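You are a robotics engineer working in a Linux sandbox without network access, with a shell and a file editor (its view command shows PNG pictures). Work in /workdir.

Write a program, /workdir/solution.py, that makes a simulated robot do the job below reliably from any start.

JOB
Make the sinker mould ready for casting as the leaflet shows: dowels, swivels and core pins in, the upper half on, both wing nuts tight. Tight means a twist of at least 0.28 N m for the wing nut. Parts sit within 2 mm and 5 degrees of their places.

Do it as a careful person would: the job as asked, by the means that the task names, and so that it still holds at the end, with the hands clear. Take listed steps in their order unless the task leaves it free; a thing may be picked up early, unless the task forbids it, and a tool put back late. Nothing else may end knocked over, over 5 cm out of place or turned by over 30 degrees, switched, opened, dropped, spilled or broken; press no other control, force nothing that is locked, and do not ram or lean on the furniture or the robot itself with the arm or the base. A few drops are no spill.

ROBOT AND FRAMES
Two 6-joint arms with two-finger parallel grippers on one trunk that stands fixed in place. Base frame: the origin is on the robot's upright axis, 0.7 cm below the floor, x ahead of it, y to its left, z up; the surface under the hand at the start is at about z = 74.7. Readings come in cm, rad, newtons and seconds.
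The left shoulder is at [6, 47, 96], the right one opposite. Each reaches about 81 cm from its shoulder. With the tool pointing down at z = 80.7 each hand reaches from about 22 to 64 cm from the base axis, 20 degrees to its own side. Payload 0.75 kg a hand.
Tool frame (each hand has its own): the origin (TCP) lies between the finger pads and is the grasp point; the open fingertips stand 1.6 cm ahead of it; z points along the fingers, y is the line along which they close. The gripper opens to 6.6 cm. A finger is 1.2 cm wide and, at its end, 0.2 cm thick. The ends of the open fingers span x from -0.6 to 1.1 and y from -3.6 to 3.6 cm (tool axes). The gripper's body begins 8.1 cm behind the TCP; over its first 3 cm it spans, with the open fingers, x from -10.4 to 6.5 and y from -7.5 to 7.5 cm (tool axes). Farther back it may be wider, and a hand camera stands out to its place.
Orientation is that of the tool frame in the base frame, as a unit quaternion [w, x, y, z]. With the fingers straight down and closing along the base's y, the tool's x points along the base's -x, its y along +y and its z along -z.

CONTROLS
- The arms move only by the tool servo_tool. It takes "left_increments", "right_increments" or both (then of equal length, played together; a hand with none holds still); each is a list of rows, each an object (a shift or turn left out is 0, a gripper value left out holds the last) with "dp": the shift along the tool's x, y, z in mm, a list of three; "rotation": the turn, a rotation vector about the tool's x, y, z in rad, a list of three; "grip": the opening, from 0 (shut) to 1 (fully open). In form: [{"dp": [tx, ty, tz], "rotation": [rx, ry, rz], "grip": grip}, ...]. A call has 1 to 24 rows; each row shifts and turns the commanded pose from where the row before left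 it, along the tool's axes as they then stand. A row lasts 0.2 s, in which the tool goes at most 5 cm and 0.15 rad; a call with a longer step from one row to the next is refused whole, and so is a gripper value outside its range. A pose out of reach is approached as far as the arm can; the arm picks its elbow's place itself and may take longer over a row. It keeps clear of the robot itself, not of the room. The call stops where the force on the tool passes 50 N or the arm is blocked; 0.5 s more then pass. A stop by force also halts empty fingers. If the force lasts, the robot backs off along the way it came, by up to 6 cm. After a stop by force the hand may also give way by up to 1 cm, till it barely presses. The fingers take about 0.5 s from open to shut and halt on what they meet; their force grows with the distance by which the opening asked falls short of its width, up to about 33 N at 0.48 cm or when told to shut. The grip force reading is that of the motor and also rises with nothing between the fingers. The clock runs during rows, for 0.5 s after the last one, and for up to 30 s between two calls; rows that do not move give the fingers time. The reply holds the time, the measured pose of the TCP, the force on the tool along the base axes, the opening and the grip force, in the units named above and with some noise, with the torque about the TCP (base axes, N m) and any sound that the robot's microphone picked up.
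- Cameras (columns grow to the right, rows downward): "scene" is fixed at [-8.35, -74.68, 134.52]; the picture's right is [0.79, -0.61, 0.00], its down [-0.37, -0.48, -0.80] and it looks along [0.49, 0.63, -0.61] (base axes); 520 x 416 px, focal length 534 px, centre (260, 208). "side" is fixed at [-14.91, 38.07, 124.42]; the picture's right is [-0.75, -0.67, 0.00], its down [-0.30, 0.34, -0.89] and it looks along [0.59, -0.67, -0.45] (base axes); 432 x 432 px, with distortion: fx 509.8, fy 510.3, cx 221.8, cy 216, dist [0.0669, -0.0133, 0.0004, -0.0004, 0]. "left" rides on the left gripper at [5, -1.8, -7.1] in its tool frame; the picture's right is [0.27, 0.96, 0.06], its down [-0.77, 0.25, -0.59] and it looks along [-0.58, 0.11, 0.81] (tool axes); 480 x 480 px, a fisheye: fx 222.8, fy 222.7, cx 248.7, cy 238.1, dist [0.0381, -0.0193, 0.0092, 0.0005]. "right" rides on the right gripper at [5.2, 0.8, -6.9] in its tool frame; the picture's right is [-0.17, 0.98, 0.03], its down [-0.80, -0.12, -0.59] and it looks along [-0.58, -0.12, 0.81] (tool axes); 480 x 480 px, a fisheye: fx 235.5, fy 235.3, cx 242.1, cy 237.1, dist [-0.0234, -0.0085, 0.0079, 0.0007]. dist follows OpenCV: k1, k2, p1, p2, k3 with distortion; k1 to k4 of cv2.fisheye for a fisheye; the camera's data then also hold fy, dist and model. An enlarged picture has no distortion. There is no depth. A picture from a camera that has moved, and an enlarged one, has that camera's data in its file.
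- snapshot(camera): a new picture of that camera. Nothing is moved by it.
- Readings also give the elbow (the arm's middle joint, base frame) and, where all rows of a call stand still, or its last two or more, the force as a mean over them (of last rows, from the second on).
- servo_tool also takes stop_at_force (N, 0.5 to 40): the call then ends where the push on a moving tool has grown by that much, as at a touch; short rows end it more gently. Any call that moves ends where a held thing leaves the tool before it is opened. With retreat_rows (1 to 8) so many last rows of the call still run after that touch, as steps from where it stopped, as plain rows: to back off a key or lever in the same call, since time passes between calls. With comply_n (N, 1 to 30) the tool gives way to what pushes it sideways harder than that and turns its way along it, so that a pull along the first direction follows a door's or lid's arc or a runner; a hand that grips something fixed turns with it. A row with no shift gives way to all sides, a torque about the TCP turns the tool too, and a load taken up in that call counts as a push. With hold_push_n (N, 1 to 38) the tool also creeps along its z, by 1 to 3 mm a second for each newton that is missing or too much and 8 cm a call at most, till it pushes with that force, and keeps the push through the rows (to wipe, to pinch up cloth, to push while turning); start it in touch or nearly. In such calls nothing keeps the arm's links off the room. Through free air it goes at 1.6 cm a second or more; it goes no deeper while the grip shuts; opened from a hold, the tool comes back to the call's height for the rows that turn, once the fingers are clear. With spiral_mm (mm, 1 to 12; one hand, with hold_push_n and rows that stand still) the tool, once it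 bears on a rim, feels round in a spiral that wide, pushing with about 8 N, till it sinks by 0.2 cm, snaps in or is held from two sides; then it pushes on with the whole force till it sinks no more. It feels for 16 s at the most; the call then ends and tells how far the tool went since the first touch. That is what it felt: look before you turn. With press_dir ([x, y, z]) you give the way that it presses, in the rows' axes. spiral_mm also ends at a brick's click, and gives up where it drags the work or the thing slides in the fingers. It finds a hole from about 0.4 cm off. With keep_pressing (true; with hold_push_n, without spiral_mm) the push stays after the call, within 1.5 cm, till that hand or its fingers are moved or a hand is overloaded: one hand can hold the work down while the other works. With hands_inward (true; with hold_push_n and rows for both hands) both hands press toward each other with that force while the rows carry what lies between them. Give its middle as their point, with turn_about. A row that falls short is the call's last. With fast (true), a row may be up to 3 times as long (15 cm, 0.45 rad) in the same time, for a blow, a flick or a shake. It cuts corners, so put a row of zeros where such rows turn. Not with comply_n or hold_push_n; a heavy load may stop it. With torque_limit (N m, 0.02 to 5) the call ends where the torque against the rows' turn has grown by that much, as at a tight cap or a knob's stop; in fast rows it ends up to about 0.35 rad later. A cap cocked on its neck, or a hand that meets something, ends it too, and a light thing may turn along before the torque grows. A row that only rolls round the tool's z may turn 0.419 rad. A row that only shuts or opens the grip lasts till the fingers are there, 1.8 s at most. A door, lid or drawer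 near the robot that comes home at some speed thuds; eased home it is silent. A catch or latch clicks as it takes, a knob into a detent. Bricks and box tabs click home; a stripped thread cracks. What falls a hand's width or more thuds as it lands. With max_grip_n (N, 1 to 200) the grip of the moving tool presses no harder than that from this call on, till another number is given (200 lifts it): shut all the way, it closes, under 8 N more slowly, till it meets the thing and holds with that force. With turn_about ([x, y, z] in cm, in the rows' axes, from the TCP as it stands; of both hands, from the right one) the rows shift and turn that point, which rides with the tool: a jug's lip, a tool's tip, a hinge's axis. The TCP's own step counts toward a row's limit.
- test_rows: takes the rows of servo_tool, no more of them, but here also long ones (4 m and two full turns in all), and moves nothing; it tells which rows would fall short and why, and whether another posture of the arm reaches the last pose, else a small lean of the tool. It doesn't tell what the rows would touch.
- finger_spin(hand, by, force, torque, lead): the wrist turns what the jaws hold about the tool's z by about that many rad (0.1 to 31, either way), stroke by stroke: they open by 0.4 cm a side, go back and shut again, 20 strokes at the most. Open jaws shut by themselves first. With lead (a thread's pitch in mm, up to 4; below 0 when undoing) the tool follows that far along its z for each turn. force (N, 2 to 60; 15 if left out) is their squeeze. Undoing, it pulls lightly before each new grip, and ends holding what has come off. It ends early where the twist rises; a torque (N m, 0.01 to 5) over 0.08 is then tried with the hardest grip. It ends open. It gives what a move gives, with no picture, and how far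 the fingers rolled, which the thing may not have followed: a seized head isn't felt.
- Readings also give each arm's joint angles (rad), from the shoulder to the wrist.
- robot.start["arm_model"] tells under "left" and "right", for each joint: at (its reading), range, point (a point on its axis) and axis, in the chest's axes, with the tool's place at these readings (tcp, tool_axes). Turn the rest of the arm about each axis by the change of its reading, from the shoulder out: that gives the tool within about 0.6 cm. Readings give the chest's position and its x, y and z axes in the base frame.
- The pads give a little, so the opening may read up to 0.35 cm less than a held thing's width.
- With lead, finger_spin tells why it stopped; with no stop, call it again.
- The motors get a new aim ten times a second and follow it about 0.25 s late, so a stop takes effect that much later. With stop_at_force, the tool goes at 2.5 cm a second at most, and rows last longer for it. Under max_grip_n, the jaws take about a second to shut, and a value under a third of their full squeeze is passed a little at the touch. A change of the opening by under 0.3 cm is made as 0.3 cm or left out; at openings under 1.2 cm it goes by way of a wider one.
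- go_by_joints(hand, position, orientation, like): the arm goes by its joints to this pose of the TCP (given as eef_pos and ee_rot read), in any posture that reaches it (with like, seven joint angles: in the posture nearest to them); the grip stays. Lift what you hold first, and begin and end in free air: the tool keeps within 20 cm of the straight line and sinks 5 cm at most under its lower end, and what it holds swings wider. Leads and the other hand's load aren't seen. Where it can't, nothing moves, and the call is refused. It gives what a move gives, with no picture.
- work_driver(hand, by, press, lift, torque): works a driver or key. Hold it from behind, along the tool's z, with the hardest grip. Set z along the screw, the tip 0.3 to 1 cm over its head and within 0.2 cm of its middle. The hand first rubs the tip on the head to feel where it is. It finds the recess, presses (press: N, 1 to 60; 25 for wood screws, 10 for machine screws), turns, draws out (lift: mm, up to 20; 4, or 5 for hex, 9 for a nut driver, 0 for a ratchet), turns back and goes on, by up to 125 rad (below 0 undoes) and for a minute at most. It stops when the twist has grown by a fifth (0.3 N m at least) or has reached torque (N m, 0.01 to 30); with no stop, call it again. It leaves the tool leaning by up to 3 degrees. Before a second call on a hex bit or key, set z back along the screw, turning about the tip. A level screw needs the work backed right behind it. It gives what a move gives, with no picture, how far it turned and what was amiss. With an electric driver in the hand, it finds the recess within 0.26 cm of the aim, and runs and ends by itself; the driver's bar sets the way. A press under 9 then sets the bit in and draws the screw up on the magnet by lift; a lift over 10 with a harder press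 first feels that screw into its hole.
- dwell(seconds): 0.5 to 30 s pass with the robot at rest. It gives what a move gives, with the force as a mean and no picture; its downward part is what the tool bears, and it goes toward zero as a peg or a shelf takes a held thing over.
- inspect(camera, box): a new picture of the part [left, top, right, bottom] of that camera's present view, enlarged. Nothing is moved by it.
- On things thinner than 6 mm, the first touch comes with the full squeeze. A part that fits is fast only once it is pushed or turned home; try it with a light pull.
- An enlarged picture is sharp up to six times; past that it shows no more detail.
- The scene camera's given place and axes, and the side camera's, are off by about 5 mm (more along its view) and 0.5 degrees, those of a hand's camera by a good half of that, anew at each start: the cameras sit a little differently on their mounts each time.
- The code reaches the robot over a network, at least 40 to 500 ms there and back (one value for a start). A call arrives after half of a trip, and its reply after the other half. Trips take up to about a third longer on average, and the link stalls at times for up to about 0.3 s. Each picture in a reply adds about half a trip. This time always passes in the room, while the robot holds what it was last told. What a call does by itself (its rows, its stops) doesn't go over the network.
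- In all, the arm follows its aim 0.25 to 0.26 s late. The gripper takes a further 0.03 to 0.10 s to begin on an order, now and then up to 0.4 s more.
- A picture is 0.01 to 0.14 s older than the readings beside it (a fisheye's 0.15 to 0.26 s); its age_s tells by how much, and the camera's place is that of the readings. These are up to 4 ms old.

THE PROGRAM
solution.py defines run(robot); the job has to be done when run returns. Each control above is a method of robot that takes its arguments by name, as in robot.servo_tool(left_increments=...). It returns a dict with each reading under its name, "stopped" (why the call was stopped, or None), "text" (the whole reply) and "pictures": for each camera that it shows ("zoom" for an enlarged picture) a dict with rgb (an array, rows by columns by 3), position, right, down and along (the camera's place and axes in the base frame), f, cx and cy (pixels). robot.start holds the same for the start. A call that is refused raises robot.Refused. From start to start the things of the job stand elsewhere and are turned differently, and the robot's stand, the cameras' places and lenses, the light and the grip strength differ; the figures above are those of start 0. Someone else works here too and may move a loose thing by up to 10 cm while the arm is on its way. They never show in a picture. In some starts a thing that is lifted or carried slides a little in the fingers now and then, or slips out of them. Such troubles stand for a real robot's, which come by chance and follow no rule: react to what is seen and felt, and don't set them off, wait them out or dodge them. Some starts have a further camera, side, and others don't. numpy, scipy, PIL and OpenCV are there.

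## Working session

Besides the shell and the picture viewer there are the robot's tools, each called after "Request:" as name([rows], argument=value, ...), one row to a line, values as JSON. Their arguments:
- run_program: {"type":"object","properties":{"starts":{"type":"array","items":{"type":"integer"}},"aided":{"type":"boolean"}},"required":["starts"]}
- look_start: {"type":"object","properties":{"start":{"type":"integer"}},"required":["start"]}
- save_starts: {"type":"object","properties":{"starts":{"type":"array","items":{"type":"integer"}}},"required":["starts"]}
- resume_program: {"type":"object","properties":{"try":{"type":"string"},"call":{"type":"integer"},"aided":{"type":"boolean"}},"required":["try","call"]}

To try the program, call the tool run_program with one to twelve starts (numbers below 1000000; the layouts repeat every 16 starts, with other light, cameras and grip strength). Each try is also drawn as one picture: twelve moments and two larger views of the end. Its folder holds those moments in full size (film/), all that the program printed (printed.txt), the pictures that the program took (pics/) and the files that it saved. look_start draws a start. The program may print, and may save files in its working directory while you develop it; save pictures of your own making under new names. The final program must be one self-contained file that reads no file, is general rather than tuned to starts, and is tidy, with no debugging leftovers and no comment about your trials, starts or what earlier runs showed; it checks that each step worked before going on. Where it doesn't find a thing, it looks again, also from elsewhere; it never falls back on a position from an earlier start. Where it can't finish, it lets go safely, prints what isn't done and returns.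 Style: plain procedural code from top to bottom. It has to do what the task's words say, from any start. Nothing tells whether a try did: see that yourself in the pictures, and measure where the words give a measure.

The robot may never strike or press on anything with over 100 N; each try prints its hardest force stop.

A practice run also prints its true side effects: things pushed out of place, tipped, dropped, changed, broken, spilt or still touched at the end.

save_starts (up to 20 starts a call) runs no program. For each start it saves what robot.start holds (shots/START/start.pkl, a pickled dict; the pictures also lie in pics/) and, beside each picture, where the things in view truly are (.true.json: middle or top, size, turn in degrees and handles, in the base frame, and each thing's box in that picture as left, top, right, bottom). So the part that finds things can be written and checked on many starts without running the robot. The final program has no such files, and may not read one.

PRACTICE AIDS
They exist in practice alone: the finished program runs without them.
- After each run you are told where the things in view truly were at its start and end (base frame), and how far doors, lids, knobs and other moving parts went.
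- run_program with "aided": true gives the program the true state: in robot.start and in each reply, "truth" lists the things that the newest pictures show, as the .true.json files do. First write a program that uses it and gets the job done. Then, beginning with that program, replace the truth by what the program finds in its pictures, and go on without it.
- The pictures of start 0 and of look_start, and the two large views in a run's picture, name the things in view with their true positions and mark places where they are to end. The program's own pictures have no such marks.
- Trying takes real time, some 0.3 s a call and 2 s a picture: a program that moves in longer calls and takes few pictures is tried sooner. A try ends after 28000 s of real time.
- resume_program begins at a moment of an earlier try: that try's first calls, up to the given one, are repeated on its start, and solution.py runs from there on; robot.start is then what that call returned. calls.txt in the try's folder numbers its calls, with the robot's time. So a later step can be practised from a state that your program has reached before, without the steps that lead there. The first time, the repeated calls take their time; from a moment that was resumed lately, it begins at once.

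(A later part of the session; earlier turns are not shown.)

```bash
cd /workdir && wc -l src/*.py && cat src/a_head.py src/b_arm.py
```

```text
   83 src/a_head.py
  210 src/b_arm.py
  161 src/c_see.py
  147 src/d_shapes.py
   70 src/e_room.py
  149 src/f_calib.py
   66 src/g_kinds.py
  125 src/h_survey.py
  130 src/i_plan.py
  124 src/j_hands.py
  216 src/k_put.py
   96 src/l_main.py
 1577 total
"""Make the sinker mould ready for casting.

Lengths are in cm and poses are 4 x 4 matrices.  The working frame is that of the lower mould half, which is screwed
to the bench: origin in the middle of its top face, x along it, y to its back, z up.  Both arms calibrate themselves
by looking at it.  Shapes are given at their nominal size; world.size is the measured factor on all of them.
"""
from types import SimpleNamespace

import cv2
import numpy as np
from scipy.optimize import least_squares, linear_sum_assignment
from scipy.spatial.transform import Rotation

BENCH, PLATE, STUD_TOP, LID = -2.76, -2.2, 3.13, 1.8    # nominal heights of bench, base plate, studs and upper half
DOWEL_TOP = 1.6                                         # nominal height of a dowel that is home
JAW, TIP = 6.6, 1.6                                     # widest opening; the fingertips' place along the tool
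FIRST_TURN, TIGHT = 1., .55                             # rad that start a wing nut on its thread; N m that it is given
RELAY = 1.3                                             # effort of putting a part down and taking it anew
UP = np.array([0., 0., 1.])

world = SimpleNamespace()
inv = np.linalg.inv
norm = np.linalg.norm


class Trouble(Exception):
    """A step did not work out."""


# ---------------------------------------------------------------- poses

def rot(vector):
    return Rotation.from_rotvec(vector).as_matrix()


def rotvec(matrix):
    return Rotation.from_matrix(matrix[..., :3, :3]).as_rotvec()


def frame(place=(0, 0, 0), turn=(0, 0, 0)):
    """Pose (or poses) from a place and a rotation vector."""
    place, turn = np.broadcast_arrays(np.asarray(place, float), np.asarray(turn, float))
    pose = np.zeros(place.shape[:-1] + (4, 4))
    pose[..., :3, :3], pose[..., :3, 3], pose[..., 3, 3] = rot(turn.copy()), place, 1
    return pose


def spin(axis, angle):
    """Turn (or turns) about the x, y or z axis."""
    return frame(turn=np.multiply.outer(angle, np.eye(3)[axis]))


def raised(pose, height):
    return frame(UP * height) @ pose


def apply(pose, points):
    return np.asarray(points) @ pose[:3, :3].T + pose[:3, 3]


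def unit(vector):
    return vector / (norm(vector, axis=-1, keepdims=True) + 1e-12)


def yaw_of(pose):
    return np.arctan2(pose[1, 0], pose[0, 0])


def offset(pose, goal):
    """Shift and turn, in outer axes, that take a pose to the goal."""
    return np.r_[goal[:3, 3] - pose[:3, 3], rotvec(goal[:3, :3] @ pose[:3, :3].T)]


def nudged(pose, change):
    out = frame(turn=change[3:]) @ pose
    out[:3, 3] = pose[:3, 3] + change[:3]
    return out


def grid(*axes):
    return np.stack(np.meshgrid(*axes, indexing='ij'), -1).reshape(-1, len(axes)).astype(float)


# ---------------------------------------------------------------- arms

SLACK = np.array([1.7, 13, 7.5, 3, 3.2, 2]) / 1000     # half the band in which friction holds each joint, rad
STIFFNESS = np.array([45, 280, 250, 130, 130, 10])      # N m per rad
JOINT_LOW = np.array([-2.9, -1.7, .52, -1.5, .35, -2.92])
JOINT_HIGH = np.array([2.9, 1.2, 2.6, 1.5, 2.12, 2.92])


def read_pose(reply, hand):
    pose = frame(reply[hand + '_eef_pos'])
    pose[:3, :3] = Rotation.from_quat(np.roll(reply[hand + '_ee_rot'], -1)).as_matrix()
    return pose


def camera_pose(picture):
    pose = frame(picture['position'])
    pose[:3, :3] = rot(rotvec(np.array([picture['right'], picture['down'], picture['along']]).T))
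    return pose


def make_arm(start, hand):
    model, lens = start['arm_model'][hand], start['pictures'][hand]
    shoulder, elbow, wrist = np.array(model['point'])[[1, 3, 5]]
    outward = np.cross(model['axis'][1], UP)
    arm = SimpleNamespace(
        hand=hand, sign=np.sign(model['axis'][0][2]), shoulder=shoulder + start['chest position'],
        links=(norm(elbow - shoulder), norm(wrist - elbow), norm(model['tcp'] - wrist)),
        crank=np.arctan2((elbow - shoulder) @ outward, (elbow - shoulder)[2]) - model['at'][1],
        lens=lens, mount=inv(read_pose(start, hand)) @ camera_pose(lens),
        zero=np.zeros(6), base=np.eye(4), mount_error=np.eye(4), sightings=[], heading=np.zeros(6), opening=JAW,
        lead=np.zeros(6), tare=0., held=None, focus=np.eye(4))
    arm.aim = joints_for(arm, read_pose(start, hand))
    return arm


def forward(arm, joints):
    """Tool pose (or poses) in the robot's base frame."""
    q = np.moveaxis(joints, -1, 0)
    upper, fore, tool = (frame(UP * length) for length in arm.links)
    return (frame(arm.shoulder) @ spin(2, arm.sign * q[0]) @ spin(1, q[1] + arm.crank) @ upper
            @ spin(1, q[2] - arm.crank) @ fore @ spin(2, arm.sign * q[3]) @ spin(1, q[4])
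            @ spin(2, arm.sign * q[5]) @ tool)


def joints_for(arm, pose):
    """Joint angles for a tool pose (or poses) in the base frame; the arm is straight where it is too short."""
    upper, fore, tool = arm.links
    wrist = pose[..., :3, 3] - tool * pose[..., :3, 2] - arm.shoulder
    swing = np.arctan2(wrist[..., 1], wrist[..., 0])
    bend = np.arccos(np.clip(((wrist ** 2).sum(-1) - upper ** 2 - fore ** 2) / (2 * upper * fore), -1, 1))
    lean = (np.arctan2(norm(wrist[..., :2], axis=-1), wrist[..., 2])
            - np.arctan2(fore * np.sin(bend), upper + fore * np.cos(bend)))
    rest = spin(1, -lean - bend) @ spin(2, -swing) @ pose
    return np.stack([arm.sign * swing, lean - arm.crank, bend + arm.crank,
                     arm.sign * np.arctan2(rest[..., 1, 2], rest[..., 0, 2]), np.arccos(np.clip(rest[..., 2, 2], -1, 1)),
                     arm.sign * np.arctan2(rest[..., 2, 1], -rest[..., 2, 0])], -1)


def tool_at(arm, joints):
    """True tool pose at these joint readings."""
    return arm.base @ forward(arm, joints + arm.zero)


def solve(arm, pose):
    """Joint readings at which the tool truly has this pose."""
    return joints_for(arm, inv(arm.base) @ pose) - arm.zero


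def leeway(joints):
    """How far the joints are from their limits; below zero is out of reach."""
    return np.minimum(joints - JOINT_LOW, JOINT_HIGH - joints).min(-1)


def joints_now(arm):
    return np.delete(world.reply[arm.hand + '_joint angles'], 2)


def correction(arm):
    """Takes poses as the robot reads them to true ones."""
    return tool_at(arm, joints_now(arm)) @ inv(forward(arm, joints_now(arm)))


def tool_now(arm):
    return correction(arm) @ read_pose(world.reply, arm.hand)


def gap_now(arm):
    return world.reply[arm.hand + '_finger_gap']


def bearing(arm):
    """The upward force on the tool."""
    return world.reply[arm.hand + '_wrist_force'][2] - arm.tare


def jacobian(arm, focus):
    joints = joints_now(arm)
    here = tool_at(arm, joints) @ focus
    return np.array([offset(here, there) for there in tool_at(arm, joints + 1e-4 * np.eye(6)) @ focus]).T / 1e-4


def play(arm, aims, may_stall=False, **options):
    """Command one set of joint angles a row.  Tells whether the robot stopped short in a harmless way."""
    for first in range(0, len(aims), 24):
        path = np.vstack([arm.aim, aims[first:first + 24]])
        poses = forward(arm, path)
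        rows = [{'dp': (step[:3, 3] * 10).tolist(), 'rotation': rotvec(step).tolist(), 'grip': arm.opening / JAW}
                for step in inv(poses[:-1]) @ poses[1:]]
        world.reply = world.robot.servo_tool(**{arm.hand + '_increments': rows}, **options)
        arm.aim, reason = path[-1], world.reply['stopped'] or ''
        if reason or 'out of reach' in world.reply['text']: print('STOP', reason, [l for l in world.reply['text'].split('\n') if 'reach' in l])  #DEV
        if reason:
            arm.aim, arm.heading, arm.lead = joints_now(arm), np.zeros(6), np.zeros(6)
            if ('blocked' in reason or 'limit' in reason) and not may_stall or 'left the tool' in reason and arm.held:
                raise Trouble(reason)
            return True
    return False


def follow(arm, way, pace=3.5, rest=0, **options):
    """Move the joints through the readings in `way`, with a soft start and end.  A joint is commanded ahead by its
    friction while it is to move, and to the middle of its friction band while it is to stand.  What it trails by
    beyond that is noted whenever the tool is in free air."""
    way = np.vstack([joints_now(arm), way])
    fine = np.vstack([way[0]] + [np.linspace(a, b, 9)[1:] for a, b in zip(way, way[1:])])
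    poses = forward(arm, fine + arm.lead)
    steps = inv(poses[:-1]) @ poses[1:]
    rows = np.r_[0, np.cumsum(np.maximum(norm(steps[:, :3, 3], axis=1) / pace, norm(rotvec(steps), axis=1) / .1))]
    speed = np.r_[.4, np.ones(int(rows[-1] + .2)), .4] if rows[-1] > .4 else np.ones(1)
    marks = np.cumsum(speed) / speed.sum() * rows[-1]
    joints = np.array([np.interp(marks, rows, column) for column in fine.T]).T
    headings = np.clip(np.diff(joints, axis=0, prepend=way[:1]) / 1e-3, -1, 1)
    aims, arm.heading = joints + arm.lead + headings * SLACK, headings[-1]
    stopped = play(arm, np.r_[aims, aims[[-1] * rest]], **options)
    if abs(bearing(arm)) < 3.5 or tool_now(arm)[2, 3] > 8:
        arm.lead = arm.aim - joints_now(arm) - arm.heading * SLACK
    return stopped


def glide(arm, goal, pace=1.5, rest=0, **options):
    """Move the tool in a straight line, as far as the joints go."""
    here = tool_now(arm)
    way = np.array([solve(arm, nudged(here, offset(here, goal) * part)) for part in np.linspace(0, 1, 7)])
    return follow(arm, np.clip(way[1:] + joints_now(arm) - way[0], JOINT_LOW - .07, JOINT_HIGH + .05), pace, rest, **options)


def nudge(arm, error, allowed, focus):
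    """Work off a small error of the pose with the wrist, and with no more of the sticky big joints than needed."""
    slope, wanted, weights = jacobian(arm, focus) / allowed[:, None], error / allowed, np.array([8, 8, 1, 1, 1, 1])
    for free in sorted(grid(*[[0, 1]] * 3, *[[1]] * 3), key=sum):
        change = np.linalg.lstsq(slope * free * weights[:, None], wanted * weights, rcond=1e-9)[0]
        if abs(wanted - slope @ change).max() < .9:
            break
    follow(arm, np.maximum(joints_now(arm) + .7 * change, JOINT_LOW - .1))


def settle(arm, goal, across, height, tilt=.02, yaw=.02, focus=np.eye(4), tries=14):
    """Correct the pose of `focus`, a frame that rides with the tool, until it is this near the goal.  A tool that
    bears on something goes no lower."""
    allowed = np.array([across, across, height, tilt, tilt, yaw])
    for attempt in range(tries):
        error = offset(tool_now(arm) @ focus, goal)
        if bearing(arm) > 7:
            error[2] = max(error[2], .08 * (bearing(arm) - 7))
        print('   settle', error[:3], np.degrees(error[3:]).round(1), bearing(arm))  #DEV
        if max(norm(error[:2]) / across, *abs(error / allowed)) < 1 + .05 * attempt:
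            return True
        nudge(arm, error, allowed, focus)
    return False


def give(arm, force, focus):
    """How far the joints have to be commanded on for `focus` to press down with this force."""
    return -jacobian(arm, focus)[2] / 100 * force / STIFFNESS


def press(arm, goal, force, focus):
    """Aim `focus` at the goal and press it straight down.  Gives its pose; the push stays on."""
    joints = joints_now(arm) + solve(arm, goal @ inv(focus)) - solve(arm, tool_now(arm)) + arm.lead
    extra = give(arm, force, focus)
    aim = np.minimum(joints + extra + np.clip(extra, -SLACK, SLACK), JOINT_HIGH + arm.lead + .015)
    play(arm, np.linspace(arm.aim, aim, 4 + int(abs(force - bearing(arm)) / 3))[1:], may_stall=True)
    print('   press', force, offset(goal, tool_now(arm) @ focus)[:3], (tool_now(arm) @ focus)[2, 3].round(3), world.reply[arm.hand + '_wrist_force'])  #DEV
    return tool_now(arm) @ focus


def ease(arm):
    """Take off any push."""
    arm.heading = np.zeros(6)
    play(arm, np.linspace(arm.aim, joints_now(arm) + arm.lead, 5)[1:])


def rub(arm, goals, force, focus, pace=.12):
    """Take `focus` through these poses while it presses down."""
    way = joints_now(arm) + solve(arm, goals @ inv(focus)) - solve(arm, tool_now(arm))
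    follow(arm, np.minimum(way + give(arm, force, focus), JOINT_HIGH), pace)
    print('   rub', offset(goals[-1], tool_now(arm) @ focus), (tool_now(arm) @ focus)[2, 3].round(3), world.reply[arm.hand + '_wrist_force'])  #DEV


def roll(arm, angle, pace=.4, **options):
    """Turn the last joint alone."""
    parts = np.linspace(0, 1, 2 + int(abs(angle) / pace))[1:]
    return play(arm, arm.aim + np.outer(parts, [0, 0, 0, 0, 0, angle]), **options)


def set_jaws(arm, opening):
    arm.opening = float(np.clip(opening, 0, JAW))
    play(arm, arm.aim[None])
```

```bash
cd /workdir && cat src/c_see.py src/d_shapes.py
```

```text
# ---------------------------------------------------------------- pictures

def look(arm, points, margin=0.):
    """An enlarged picture of the hand camera that holds these points."""
    local = apply(inv(tool_now(arm) @ arm.mount @ arm.mount_error), points)
    lens = arm.lens
    angle = np.minimum(np.arctan2(norm(local[:, :2], axis=1), local[:, 2]), 1.05)
    radius = lens['f'] * angle * np.polyval(np.r_[lens['dist'][3::-1], 1], angle ** 2)
    spots = unit(local[:, :2]) * radius[:, None] + [lens['cx'], lens['cy']]
    middle, half = (spots.max(0) + spots.min(0)) / 2, np.maximum(np.ptp(spots, axis=0) / 2 + margin, 30)
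    box = np.clip([middle - half, middle + half], 0, lens['rgb'].shape[1::-1])
    picture = world.robot.inspect(camera=arm.hand, box=box.round().astype(int).ravel().tolist())['pictures']['zoom']
    view = make_view(picture, correction(arm) @ camera_pose(picture) @ arm.mount_error)
    for side in (-1, 1):
        cover(view, apply(tool_now(arm), finger(gap_now(arm), side, [-.04, 4.5])))
        cover(view, apply(tool_now(arm), finger(gap_now(arm), side, [4.5, 6.5])))
    return view


def make_view(picture, pose):
    return SimpleNamespace(rgb=picture['rgb'], tones={0: 16 * np.sqrt(picture['rgb'].astype(np.float32) + 4)},
                           pose=pose, read=camera_pose(picture), focal=picture['f'],
                           centre=np.array([picture['cx'], picture['cy']]) - .5,
                           free=np.pad(np.ones(np.subtract(picture['rgb'].shape[:2], 6), np.uint8), 3))


def pixels(view, points):
    local = apply(inv(view.pose), points)
    return local[..., :2] / np.maximum(local[..., 2:], .1) * view.focal + view.centre


def cover(view, solid):
    """Leave out of a picture what this convex body hides."""
    hull = cv2.convexHull(np.clip(pixels(view, solid), -2e4, 2e4).round().astype(np.int32))
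    cv2.fillConvexPoly(view.free, hull, 0)
    cv2.polylines(view.free, [hull], True, 0, 3 + int(view.focal / 100))


def in_view(view, spots):
    spots = np.clip(spots + .5, 0, np.subtract(view.free.shape[::-1], 1)).astype(int)
    return view.free[spots[..., 1], spots[..., 0]] > 0


def tones(view, blur):
    if blur not in view.tones:
        view.tones[blur] = cv2.GaussianBlur(view.tones[0], (0, 0), blur)
    return view.tones[blur]


def sample(image, spots):
    spots = spots.astype(np.float32)
    return cv2.remap(image, spots[..., 0], spots[..., 1], cv2.INTER_LINEAR, borderMode=cv2.BORDER_REPLICATE)


def trace(view, outline, pose):
    """A shape's visible edges: their points, pixels, normals in the picture and signs."""
    edge = outline(apply(inv(pose), view.pose[:3, 3]) / world.size)
    points = edge[:, :3] * world.size
    spots = pixels(view, apply(pose, points))
    along = unit(pixels(view, apply(pose, points + .01 * edge[:, 3:6])) - spots)
    return points, spots, along[:, ::-1] * [1, -1], edge[:, 6]


def nearest_edges(view, spots, normals, signs, reach):
    """Distance along each normal to the likeliest edge in the picture, and that edge's contrast."""
    step = max(1, round(reach / 10))
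    ticks = np.arange(-int(reach / step) - 2, int(reach / step) + 3) * step
    strip = sample(tones(view, .7 * step), spots[:, None] + normals[:, None] * ticks[:, None])
    change = (strip[:, 2:] - strip[:, :-2]) / 2
    contrast = np.sqrt((change ** 2).mean(2)) * (signs[:, None] * change.mean(2) >= 0)
    before, here, after = contrast[:, :-2], contrast[:, 1:-1], contrast[:, 2:]
    peak = (here >= before) & (here > after)
    places = ticks[2:-2] + peak * step * .5 * (before - after) / np.minimum(before - 2 * here + after, -1e-6)
    best = np.arange(len(spots)), np.argmax(peak * here / (here + 8) * np.exp(-(places / reach) ** 2), 1)
    return places[best], (here * peak)[best] * in_view(view, spots)


def fit(views, outline, guess, spread, reaches=(12, 8, 5, 3, 3), axes=np.eye(4)):
    """Lay a shape's edges onto those in the pictures.  `spread` says how far off the guess may be, along and about
    the axes.  Gives the pose, and the share of its edges that were found."""
    root = np.kron(np.eye(2), axes[:3, :3].T @ guess[:3, :3]) / np.array(spread)[:, None]
    pose, prior = guess, root.T @ root
    for reach in reaches:
        found = []
        for view in views:
            points, spots, normals, signs = trace(view, outline, pose)
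            distance, contrast = nearest_edges(view, spots, normals, signs, reach)
            found.append((view, points, normals, spots + normals * distance[:, None], contrast))
        for width in np.array([.6, .4, .25]) * reach:
            away = inv(guess) @ pose
            matrix, pull, hits = prior.copy(), -prior @ np.r_[away[:3, 3], rotvec(away)], []
            for view, points, normals, goals, contrast in found:
                seen = inv(view.pose) @ pose
                local = apply(seen, points)
                miss = ((goals - pixels(view, apply(pose, points))) * normals).sum(1)
                depth = np.maximum(local[:, 2:], .1)
                slope = np.c_[normals, -(normals * local[:, :2] / depth).sum(1)] * view.focal / depth @ seen[:3, :3]
                slope = np.c_[slope, np.cross(points, slope)]
                weight = contrast ** 2 / (contrast ** 2 + 16) / (1 + (miss / width) ** 2) ** 2 / (.6 * reach) ** 2
                matrix += slope.T @ (slope * weight[:, None])
                pull += slope.T @ (weight * miss)
                hits += list(((abs(miss) < .55 * reach) & (contrast > 2.5))[in_view(view, goals)])
            change = np.linalg.solve(matrix, pull)
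            pose = pose @ frame(change[:3], change[3:])
    return pose, np.sum(hits) / max(len(hits), 12)


def top_view(view, centre, half, cell):
    """The picture as it falls on the level plane through `centre`: its tones, and where they are valid."""
    ticks = np.arange(-half, half + 1) * cell
    spots = pixels(view, grid(ticks, ticks, [0]).reshape(len(ticks), len(ticks), 3) + centre)
    grain = norm(pixels(view, centre + [cell, 0, 0]) - pixels(view, centre))
    return sample(tones(view, max(.7, round(.4 * grain))), spots), in_view(view, spots)


def edge_field(image, valid):
    """Edge directions as complex numbers of twice the angle, near 1 in size wherever an edge is clear."""
    slope = (cv2.Sobel(image, cv2.CV_32F, 0, 1) + 1j * cv2.Sobel(image, cv2.CV_32F, 1, 0)) / 8
    field = (slope ** 2).mean(2)
    field *= valid / (abs(field) + 16)
    return cv2.GaussianBlur(field.real, (0, 0), .8) + 1j * cv2.GaussianBlur(field.imag, (0, 0), .8)


def cast(view, points, height):
    """Where the lines of sight through these points meet a level plane."""
    eye = view.pose[:3, 3]
    return eye + (points - eye) * (height - eye[2]) / (points[..., 2:] - eye[2])


def search(view, outline, poses, radius, cell):
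    """Slide a shape over a level plane, from each of the poses (which share their place).  Best matches first."""
    centre, shapes = poses[0][:3, 3], []
    for pose in poses:
        edge = outline(apply(inv(pose), view.pose[:3, 3]) / world.size)[::2]
        flat = cast(view, apply(pose, edge[:, :3] * world.size), centre[2])
        along = unit(cast(view, apply(pose, edge[:, :3] * world.size + .01 * edge[:, 3:6]), centre[2]) - flat)
        shapes.append((np.round((flat - centre) / cell).astype(int).clip(-150, 150),
                       -((along[:, 0] - 1j * along[:, 1]) ** 2).astype(np.complex64)))
    span, extent = round(radius / cell), max(abs(cells).max() for cells, _ in shapes) + 2
    field = edge_field(*top_view(view, centre, span + extent, cell))
    windows = np.lib.stride_tricks.sliding_window_view(field, (2 * span + 1, 2 * span + 1))
    matches = []
    for pose, (cells, wanted) in zip(poses, shapes):
        scores = np.tensordot(wanted, windows[cells[:, 0] + extent, cells[:, 1] + extent], 1).real / len(cells)
        shift = (np.array(np.unravel_index(scores.argmax(), scores.shape)) - span) * cell
        nearer = (view.pose[2, 3] - pose[2, 3]) / (view.pose[2, 3] - centre[2])
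        matches.append((scores.max(), frame([*shift * nearer, 0]) @ pose))
    return sorted(matches, key=lambda match: -match[0])


def spot(view, outline, poses, radius, cell, spread, tries=3):
    """Search for a shape and fit the best matches.  Gives the best pose and the share of its edges that were found."""
    best = poses[0], 0.
    for score, pose in search(view, outline, poses, radius, cell)[:tries]:
        if score > .2:
            pose, share = fit([view], outline, fit([view], outline, pose, spread, (10, 8, 6))[0], spread, (5, 3, 2, 2))
            share *= min(1, in_view(view, trace(view, outline, pose)[1]).mean() / .6)
            best = max(best, (pose, share), key=lambda found: found[1])
    return best


# ---------------------------------------------------------------- shapes
# An outline gives the edges that show from the point `eye`, one row each: point, direction and a sign, which is 1
# where the left side is the lighter one, -1 where it is the darker one and 0 where that is open.

def line(start, end, count, sign=0):
    start, end = np.array(start, float), np.array(end, float)
    parts = (np.arange(count)[:, None] + .5) / count
    return np.c_[start + (end - start) * parts, np.tile(unit(end - start), (count, 1)), np.full(count, sign)]


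def arc(centre, wide, deep, count, sign=0, start=0., end=2 * np.pi):
    angle = start + (end - start) * (np.arange(count) + .5) / count
    cos, sin, none = np.cos(angle), np.sin(angle), np.zeros(count)
    return np.c_[np.c_[wide * cos, deep * sin, none] + centre, -wide * sin, deep * cos, none, none + sign]


def flanks(eye, start, end, radius, count, sign=0):
    """The two sides of a round rod; the sign is that of its inside."""
    start, end = np.array(start, float), np.array(end, float)
    axis = unit(end - start)
    toward = eye - start - axis * ((eye - start) @ axis)
    near = min(1., radius / (norm(toward) + 1e-9))
    front, side = unit(toward) * radius * near, np.cross(axis, unit(toward)) * radius * np.sqrt(1 - near ** 2)
    return np.r_[line(start + front + side, end + front + side, count, sign),
                 line(end + front - side, start + front - side, count, sign)]


def behind(eye, edge, low, high):
    """Which edge points a box hides."""
    way = eye - edge[:, :3] + 1e-9
    first, second = (np.array(low) + .02 - edge[:, :3]) / way, (np.array(high) - .02 - edge[:, :3]) / way
    return np.maximum(np.minimum(first, second).max(1), 0) < np.minimum(np.maximum(first, second).min(1), 1)


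def mould_outline(eye):
    edge = [line([9.7, 2.81, 0], [-9.7, 2.81, 0], 40), line([-11.4, -5.8, PLATE], [11.4, -5.8, PLATE], 24)]
    for x in (-5.8, 0, 5.8):
        edge += [arc([x, .1, 0], 1.195, 1.195, 26, -1, -1.07, 4.21), line([x + .487, -2.7, 0], [x + .487, -1.1, 0], 6, -1),
                 line([x - .487, -1.1, 0], [x - .487, -2.7, 0], 6, -1)]
    for end in (-1, 1):
        edge += [line([9.8 * end, -2.7, 0], [9.8 * end, 2.7, 0], 14), arc([7.3 * end, 1.9, 0], .405, .405, 16, -1),
                 line([11.59 * end, -5.6, PLATE], [11.59 * end, 3.1, PLATE], 10),
                 flanks(eye, [8.5 * end, 0, .3], [8.5 * end, 0, 3], .4, 6), arc([8.5 * end, 0, STUD_TOP], .3, .3, 8)]
        edge += [line([a * end, -2.81, 0], [b * end, -2.81, 0], 6) for a, b in ((.6, 2.55), (3.25, 5.2), (6.4, 9.7))]
        edge += [arc([10.7 * end, y, -2.15], .335, .335, 10, 1) for y in (-4.8, 2.2)]
        for side in (-1, 1):
            x = 2.9 * end
            edge += [arc([x, .2, 0], 1, 1.59, 14, -1, 1.57 * side + .3, 1.57 * side + 2.84),
                     line([x + .232 * side, -2.1 - .6 * side, 0], [x + .232 * side, -2.1 + .6 * side, 0], 5, -1),
                     line([x + .232 * side, 2.2 - .3 * side, 0], [x + .232 * side, 2.2 + .3 * side, 0], 3, -1),
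                     line([x + .485 * side, -5.3, -.74], [x + .485 * side, -3.9, -.74], 4),
                     line([x - .4, -4.61 + .79 * side, -.74], [x + .4, -4.61 + .79 * side, -.74], 2)]
    edge = np.vstack(edge)
    return edge[~behind(eye, edge, [-9.95, -2.95, PLATE], [9.95, 2.95, 0])]


LEAFLET = apply(spin(0, 1.1), grid([-21, 21], [0, 29.7], [0]))


def leaflet_outline(eye):
    foot, top, other_foot, other_top = LEAFLET / world.size
    return np.r_[line(foot, other_foot, 80), line(foot, .7 * foot + .3 * top, 16),
                 line(other_foot, .7 * other_foot + .3 * other_top, 16)]


def turned(axis, *profile):
    """Corner points of a round body, from pairs of a place along the axis and the radius there."""
    rings = [arc([0, 0, place], radius, radius, 40)[:, :3] for place, radius in profile]
    return np.roll(np.vstack(rings), axis - 2, axis=1)


def silhouette(eye, solids, spacing, sign=0):
    """The outer edge of several convex bodies."""
    across = unit(np.cross(eye, [.01, .02, 1]))
    plane = np.array([across, np.cross(unit(eye), across)]).T
    loops, edges = [], []
    for solid in solids:
        flat = solid @ plane / (1 - solid @ eye / (eye @ eye))[:, None]
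        order = cv2.convexHull(flat.astype(np.float32), returnPoints=False).ravel()
        loops.append(np.c_[solid, flat][np.r_[order, order[0]]])
    for loop in loops:
        sides = np.diff(loop, axis=0)
        lengths = np.r_[0, np.cumsum(norm(sides[:, 3:], axis=1))]
        marks = np.interp(np.arange(spacing / 2, lengths[-1], spacing), lengths, np.arange(len(loop)) * .9999)
        points = loop[marks.astype(int)] + sides[marks.astype(int)] * (marks % 1)[:, None]
        shown = np.ones(len(marks), bool)
        for other in loops:
            if other is not loop:
                normals = unit(np.diff(other[:, [4, 3]], axis=0) * [1, -1])
                shown &= (points[:, 3:] @ normals.T - (other[1:, 3:] * normals).sum(1)).max(1) > .03
        edges.append(np.c_[points[:, :3], unit(sides[marks.astype(int), :3]), np.full(len(marks), sign)][shown])
    return np.vstack(edges)


DOWEL = [turned(2, (-1.5, .28), (-1.3, .39), (1.3, .39), (1.5, .28))]
BARREL = [turned(1, (-.8, .25), (-.52, .41), (0, .435), (.52, .41), (.8, .25))]
PIN = [turned(1, (-1.5, .55), (-1.33, .7), (1.33, .7), (1.5, .55)), turned(1, (1.5, .15), (6.8, .15))]
WING = np.array([[x, y, z] for x, z in ((.7, .35), (1.39, .72), (1.88, 1.42), (1.81, 1.9), (1.41, 2), (1, 1.6), (.62, .95))
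                 for y in (-.17, .17)])
NUT = [turned(2, (0, .85), (1, .675)), WING, WING * [-1, 1, 1]]


def dowel_outline(eye):
    return silhouette(eye, DOWEL, .1)


def dowel_top_outline(eye):
    edge = silhouette(eye, DOWEL, .05)
    return edge[edge[:, 2] > .9]


def swivel_outline(eye):
    rings = np.vstack([arc([0, 1.56 * end, 0], .528, .528, 22, 0, .5 - 1.57 * end, 5.78 - 1.57 * end) for end in (-1, 1)])
    wire = np.pad(.107 * unit(np.cross(rings[:, 3:6], eye - rings[:, :3])), ((0, 0), (0, 4)))
    return np.r_[rings + wire, rings - wire, silhouette(eye, BARREL, .15)]


def pin_outline(eye):
    return silhouette(eye, PIN, .17)


def pin_ends_outline(eye):
    """Handle and tip alone: near the mould the shiny rod is easily confused with the grooves."""
    rod = silhouette(eye, [turned(1, (6.5, .15), (6.8, .15))], .04)
    return np.r_[silhouette(eye, PIN[:1], .14), rod[rod[:, 1] > 6.79]]


def nut_outline(eye):
    top = [arc([0, 0, 1], radius, radius, 24) for radius in (.4, .675) if unit(eye)[2] > .2]
    return np.vstack([silhouette(eye, NUT, .15)] + top)


def lid_outline(eye):
    edge = [arc([x, .2, LID], .75, .75, 14) for x in (-5.8, -2.9, 0, 2.9, 5.8)]
    for end in (-1, 1):
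        edge += [arc([8.5 * end, 0, LID], .44, .44, 16, -1), arc([7.3 * end, 1.9, LID], .41, .41, 16, -1)]
        for x, y, middle, long, short in ((9.8, 2.8, 0, 40, 14), (6.5, .58, -1.95, 20, 4)):
            edge += [line([-x, middle + y * end, LID], [x, middle + y * end, LID], long),
                     line([x * end, middle - y, LID], [x * end, middle + y, LID], short)]
    return np.vstack(edge)


def closed_outline(eye):
    studs = [edge for x in (-8.5, 8.5) for edge in (flanks(eye, [x, 0, LID], [x, 0, 3], .4, 6), arc([x, 0, STUD_TOP], .3, .3, 16))]
    return np.vstack([lid_outline(eye)] + studs)
```

```bash
cd /workdir && cat src/e_room.py src/f_calib.py src/g_kinds.py
```

```text
# ---------------------------------------------------------------- keeping clear of things

def box(pose, low, high):
    return inv(pose @ frame(np.add(low, high) / 2)), np.subtract(high, low) / 2


def distances(points, boxes):
    """How far each point is outside the nearest box."""
    nearest = np.full(points.shape[:-1], 99.)
    for inward, half in boxes:
        beyond = abs(apply(inward, points)) - half
        nearest = np.minimum(nearest, norm(np.maximum(beyond, 0), axis=-1) + np.minimum(beyond.max(-1), 0))
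    return nearest


def swept(poses, points):
    return np.einsum('nij,pj->npi', poses[:, :3, :3], points) + poses[:, None, :3, 3]


def finger(opening, side, depths, across=2):
    """Points on a finger, in tool axes, at these distances from its tip; it tapers toward the tip."""
    depth, wide, thick = grid(depths, np.linspace(0, 1, 2 * across - 1), np.linspace(0, 1, across)).T
    return np.c_[-.17 - .46 * depth + wide * (1.04 + .66 * depth),
                 side * (opening / 2 + thick * np.minimum(.15 + .47 * depth, 3)), TIP - depth]


BODY = np.r_[grid([-10.4, -4.5, 2.5], np.linspace(-7.5, 7.5, 9), [-7.7]), grid([4.5, 6.5], np.linspace(-3, 3, 5), [-7.8]),
             grid([-10.4, 6.5], [-7.5, 7.5], [-11.1]), grid([-4, 4], [-4, 4], [-16, -23])]


def hand(opening, depths=(0, 3, 6), across=2):
    return np.r_[BODY, finger(opening, 1, depths, across), finger(opening, -1, depths, across)]


def walls(arm):
    """The robot's own stand and the leaflet."""
    return ([box(arm.base, [-50, -80, 0], [14, 80, 90])]
            + [box(pose @ spin(0, 1.1), [-21, 0, -15], [21, 29.7, 0]) for pose in world.leaflet])


def corners(kind, pose, margin=0.):
    points = np.vstack(kind.solids)
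    return apply(pose, points + margin * unit(points - points.mean(0)))


def headroom(arm, joints):
    """How far the hand and its load stay from all that is on the bench, for each set of joint angles."""
    points = swept(tool_at(arm, joints), np.r_[hand(JAW), corners(arm.held.kind, arm.focus)] if arm.held else hand(JAW))
    return np.minimum(points[..., 2] - STUD_TOP - .5, distances(points, walls(arm))).min(1)


def travel(arm, goal, rest=0):
    """Go to these joint angles on an arc that is just high enough."""
    parts = np.linspace(0, 1, 17)[:, None]
    straight = joints_now(arm) + parts * (goal - joints_now(arm))
    ends = np.minimum(headroom(arm, straight[[0, -1]]), 3) - .3
    needed = np.minimum(ends[0] + 12 * parts, ends[1] + 12 * (1 - parts)).clip(max=3).ravel()
    bows = grid([0], [0, -.1, -.2, -.35, -.55, -.8], [0, -.25, .25, -.5, .5], [0], [0, -.4, .4], [0])
    best = -np.inf, straight
    for bow in sorted(bows, key=norm):
        way = straight + np.sin(np.pi * parts) * bow
        room = (headroom(arm, way) - needed).min()
        if leeway(way).min() >= min(0, leeway(straight).min()) and room > best[0]:
            best = room, way
        if best[0] >= 0:
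            break
    arm.aim, arm.lead = arm.aim - arm.lead, np.zeros(6)
    follow(arm, best[1][1:], rest=rest)


# ---------------------------------------------------------------- finding the mould and calibrating the arms on it

MOULD_CORNERS = np.r_[grid([-11.6, 11.6], [-5.8, 3.2], [PLATE]), grid([-9.8, 9.8], [-2.8, 2.8], [0])]
PARKED = np.array([0, -.3, 2.1, 0, 1.2, 0])
SIGHT = unit(np.array([-.12, 0, 1]))                    # a line of sight that the fingers leave free, in tool axes


def viewpoints(arm, target, ranges):
    """Joint readings from which the hand camera sees the target, with the slant and the azimuth of each view."""
    slant, azimuth, twist, distance = grid(np.radians(np.arange(0, 61, 10)), np.radians(np.arange(0, 360, 20)),
                                           np.radians(np.arange(0, 360, 30)), ranges).T
    poses = (frame(target) @ spin(2, azimuth) @ spin(1, slant) @ frame(distance[:, None] * UP) @ spin(2, twist - azimuth)
             @ spin(1, np.pi - np.arcsin(SIGHT[0])) @ frame(-arm.mount[:3, 3]))
    joints = solve(arm, poses)
    good = (leeway(joints) > .05) & ((poses[:, 1, 3] < 3) | bool(world.leaflet))
    good[good] = headroom(arm, joints[good]) > 2.5
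    return joints[good], slant[good], azimuth[good]


def go_look(arm, target, distance, slanted=0., lengthwise=False):
    """Bring the hand camera to about this distance from the target, by as small a move as may be; if asked, so that
    it looks along the mould."""
    joints, slant, azimuth = viewpoints(arm, target, [distance])
    if not len(joints):
        return False
    make_way(arm)
    arm.opening = JAW
    costs = abs(slant - slanted) * (1 + lengthwise) + lengthwise * abs(np.sin(azimuth))
    travel(arm, joints[np.argmin(costs + .15 * norm(joints - joints_now(arm), axis=1))], 1)
    return True


def park(arm):
    if abs(joints_now(arm) - PARKED).max() > .1:
        travel(arm, PARKED)


def make_way(arm):
    """Take the other arm aside."""
    for other in world.arms:
        if other is not arm:
            park(other)


def outward(arm, point):
    """The level vector from the shoulder to a point."""
    return (point - apply(arm.base, arm.shoulder)) * [1, 1, 0]


def arms_for(point):
    """Both arms, the nearer one first."""
    return sorted(world.arms, key=lambda arm: norm(outward(arm, point)))


def spot_mould(view, turns, radius):
    """Pose of the lower half in a picture, searched round the origin; None if it does not show."""
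    poses = [frame(-view.pose[:3, 3] * farther) @ spin(2, turn)
             for farther in (0, -.05, .05, -.1, .1) for turn in np.radians(turns)]
    pose, share = spot(view, mould_outline, poses, radius, .25, [3, 3, 3, .2, .2, .2], 5)
    return pose if share > .72 else None


def find_mould():
    """Look over the bench until the lower half shows, and make it the working frame."""
    between = np.mean([tool_now(arm)[1, 3] for arm in world.arms])
    for ahead, aside in ((48, 0), (48, -18), (48, 18), (36, 0), (58, 0), (48, -36), (48, 36)):
        target = frame([ahead, between + aside, 77], [0, 0, -np.pi / 2])
        for arm in world.arms:
            arm.base = inv(target)
        arm = arms_for(np.zeros(3))[0]
        if go_look(arm, np.zeros(3), 36):
            view = look(arm, grid([-24, 24], [-15, 15], [0]))
            pose = spot_mould(view, np.arange(-40, 41, 4), 16)
            if pose is not None:
                world.base = inv(target @ frame(pose[:3, 3], UP * yaw_of(pose)))
                for arm in world.arms:
                    arm.base = world.base
                return
    raise Trouble('the lower half is nowhere to be seen')


def set_errors(values):
    """Take on these errors of the parts' size and of each arm, given in units of how large they tend to be."""
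    world.errors, world.size = values, 1 + .06 * values[0]
    for arm, own in zip(world.arms, values[1:].reshape(2, 18)):
        arm.zero = own[:6] * [.02, .012, .012, .05, .03, .05]
        arm.mount_error = frame(own[6:9] * .3, own[9:12] * .006)
        arm.base = frame(own[12:15] * 3, own[15:] * [.006, .006, .1]) @ world.base


def fit_errors():
    """Find the errors that best explain all sightings of the lower half."""
    def misfit(values):
        set_errors(values)
        parts = [values]
        for arm in world.arms:
            if arm.sightings:
                joints, mounts, seen = (np.array(column) for column in zip(*arm.sightings))
                seen[:, :3, 3] *= world.size
                poses = tool_at(arm, joints) @ mounts @ arm.mount_error @ seen
                miss = np.c_[poses[:, :3, 3] / .04, rotvec(poses) / .003]
                parts.append((miss / (1 + (miss ** 2).sum(1, keepdims=True) / 25) ** .25).ravel())
        return np.concatenate(parts)
    set_errors(least_squares(misfit, world.errors, method='lm', max_nfev=500, ftol=1e-4).x)


def add_sighting(arm, view, pose):
    seen = inv(view.pose) @ pose
    seen[:3, 3] /= world.size
    arm.sightings.append((joints_now(arm), inv(forward(arm, joints_now(arm))) @ view.read, seen))
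    fit_errors()


def calibrate(arm):
    """Look at the lower half from postures that differ as much as they can."""
    make_way(arm)
    visited = [joints_now(arm)]
    while len(arm.sightings) < 11:
        if len(visited) > 22:
            raise Trouble(f'the {arm.hand} hand camera does not make out the lower half')
        known = len(arm.sightings) > 2
        joints, slant, _ = viewpoints(arm, np.array([0, -1, 0]), [17, 23, 30, 38] if known else [30, 38])
        novelty = norm((joints[:, None] - visited) * [3, 2, 1.5, 1.5, 1.5, .6], axis=2).min(1)
        visited.append(joints[np.argmax(np.minimum(novelty, 9 if known else .8) - slant ** 2
                                        - .1 * norm(joints - visited[-1], axis=1))])
        travel(arm, visited[-1], 2)
        view = look(arm, MOULD_CORNERS * world.size, 6 if known else 25)
        pose = spot_mould(view, [0] if known else np.arange(-9, 10, 3), 3 if known else 8)
        if pose is not None:
            print('sight', arm.hand, offset(np.eye(4), pose).round(3), round(world.size, 4))  #DEV
            add_sighting(arm, view, pose)


def find_leaflet():
    """Note where the leaflet leans behind the mould, to keep the hands off it and its pictures out of the search."""
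    view = look(close_in(np.array([0., 10, 0]), 38, .45), grid([-34, 34], [2, 24], [BENCH]))
    pose, share = max((spot(view, leaflet_outline, frame([x, 13, BENCH * world.size]) @ spin(2, np.radians(np.arange(-24, 25, 1.5))),
                            8, .3, [3, 3, .01, .01, .001, .2]) for x in (-8, 8)), key=lambda found: found[1])
    print('leaflet', pose[:2, 3], yaw_of(pose), share)  #DEV
    if share > .6:
        world.leaflet = [pose]


def begin(robot):
    world.__dict__.clear()
    world.__dict__.update(robot=robot, reply=robot.start, size=1., errors=np.zeros(37), leaflet=[], parts=[], failed=[],
                          arms=[make_arm(robot.start, hand) for hand in ('left', 'right')])


# ---------------------------------------------------------------- the parts, their seats and the ways to hold them

TILTS = np.radians(np.arange(-48, 49, 6))


def grips(width, opening, low, high, cost=0., places=((0, 0),), yaws=(0,), lying=np.eye(4)):
    """Ways to pinch a part from above at these places, with the tool turned by these yaws and tilted about its
    closing line.  The fingertips reach down to `low`, and the part of the pads under `high` is centred on the place."""
    pad, found = finger(0, 0, np.linspace(0, 2, 21), 6), []
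    for tilt in TILTS:
        points = apply(spin(1, np.pi + tilt), pad)
        lift = low * world.size - points[:, 2].min()
        tool = frame([-points[points[:, 2] + lift < high * world.size, 0].mean(), 0, lift]) @ spin(1, np.pi + tilt)
        found += [(lying @ frame([x * world.size, y * world.size, 0], UP * np.radians(yaw)) @ tool,
                   width * world.size, min(opening * world.size, JAW), cost + tilt ** 2) for x, y in places for yaw in yaws]
    return found


def headings(span, step):
    return spin(2, np.radians(np.arange(0, span, step)))


def make_kind(name, outline, solids, holds, turns, rests, seats, drop=0., lean=.1, cell=.08, colour=None, detail=None):
    """`turns` map the part onto itself and `rests` are the ways it lies on a level top.  The hand has to fit with the
    part `drop` above its seat, and its closing line may slope by `lean`."""
    def sized(pose):
        return frame(pose[:3, 3] * world.size, rotvec(pose))
    poses, widths, openings, costs = map(np.array, zip(*holds))
    return SimpleNamespace(name=name, outline=outline, solids=[solid * world.size for solid in solids], grips=poses,
                           widths=widths, openings=openings, costs=costs, turns=turns, drop=drop * world.size, lean=lean,
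                           cell=cell, colour=colour, detail=detail or outline,
                           rests=[sized(rest) for rest in rests], seats=[sized(frame(seat)) for seat in seats])


def make_kinds():
    same, half, steps = np.eye(4), spin(2, np.pi), headings(360, 15)
    world.dowel = make_kind(
        'dowel', dowel_outline, DOWEL,
        grips(.78, 1.8, .3, 1.3) + grips(.78, 1.8, -.28, .1, 1, [(.8, 0)], lying=spin(1, -np.pi / 2)),
        np.r_[steps, spin(0, np.pi) @ steps], [frame(UP * 1.5), *raised(headings(180, 10) @ spin(1, np.pi / 2), .39)],
        [[-7.3, 1.9, 0], [7.3, 1.9, 0]], drop=.5, colour=[-1, 0, 0])
    world.swivel = make_kind(
        'swivel', swivel_outline, BARREL + [grid([-.63, .63], [-2.2, 2.2], [-.1, .1])],
        grips(.87, 1.9, -.33, .1, yaws=[90]) + grips(4.39, 5.3, -.33, .1, .3) + grips(.87, 1.7, .03, .2, 3, yaws=[90])
        + grips(1.27, 2, -.33, .1, 2, [(0, 1.56)], [55, 72, 90, 108, 125]),
        np.array([same, half, spin(0, np.pi), spin(1, np.pi)]), raised(headings(180, 7.5), .435),
        [[x, -1.91, 0] for x in (0, -5.8, 5.8)], drop=.38)
    world.pin = make_kind(
        'core pin', pin_outline, PIN,
        grips(1.4, 2.4, -.5, .1, yaws=[-90, 90]) + grips(1.4, 2, -.22, .1, .6, [(0, 0), (0, -1), (0, 1)], [-90, 90])
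        + grips(.3, .8, -.35, .1, 3, [(0, 2.8)], [-90, 90]),
        spin(1, np.radians([0, -7, 7, -14, 14, -20, 20])), raised(headings(360, 5), .7),
        [[x, -4.39, 0] for x in (-2.9, 2.9)], lean=.36, colour=[1, -1, 0], detail=pin_ends_outline)
    world.lid = make_kind(
        'upper half', lid_outline, [grid([-9.8, 9.8], [-2.8, 2.8], [0, LID])],
        [hold for x in (0, -1, 1, -2, 2) for hold in grips(5.6, 8, .45, LID, .8 * abs(x), [(x, 0)], [0, 180])],
        same[None], headings(360, 4), [[0, 0, 0]], cell=.2)
    world.nut = make_kind(
        'wing nut', nut_outline, NUT,
        grips(1.65, 2.6, .15, .6) + grips(1.47, 2.2, .62, .9, .8) + grips(3.76, 4.7, 1, 1.9, .3)
        + grips(1.65, 3.3, .15, .6, 2, yaws=[-40, -22, 22, 40]) + grips(.34, 1.3, 1.1, 1.8, 2.5, [(1.4, 0)], [0, 180])
        + grips(.34, 1.8, 1.2, 1.8, 3, [(1.4, 0)], [-40, -22, 22, 40, 140, 158, 202, 220]),
        np.array([same, half]), headings(180, 7.5), [[x, 0, STUD_TOP] for x in (-8.5, 8.5)])
    world.kinds = [world.dowel, world.swivel, world.pin, world.lid, world.nut]
```

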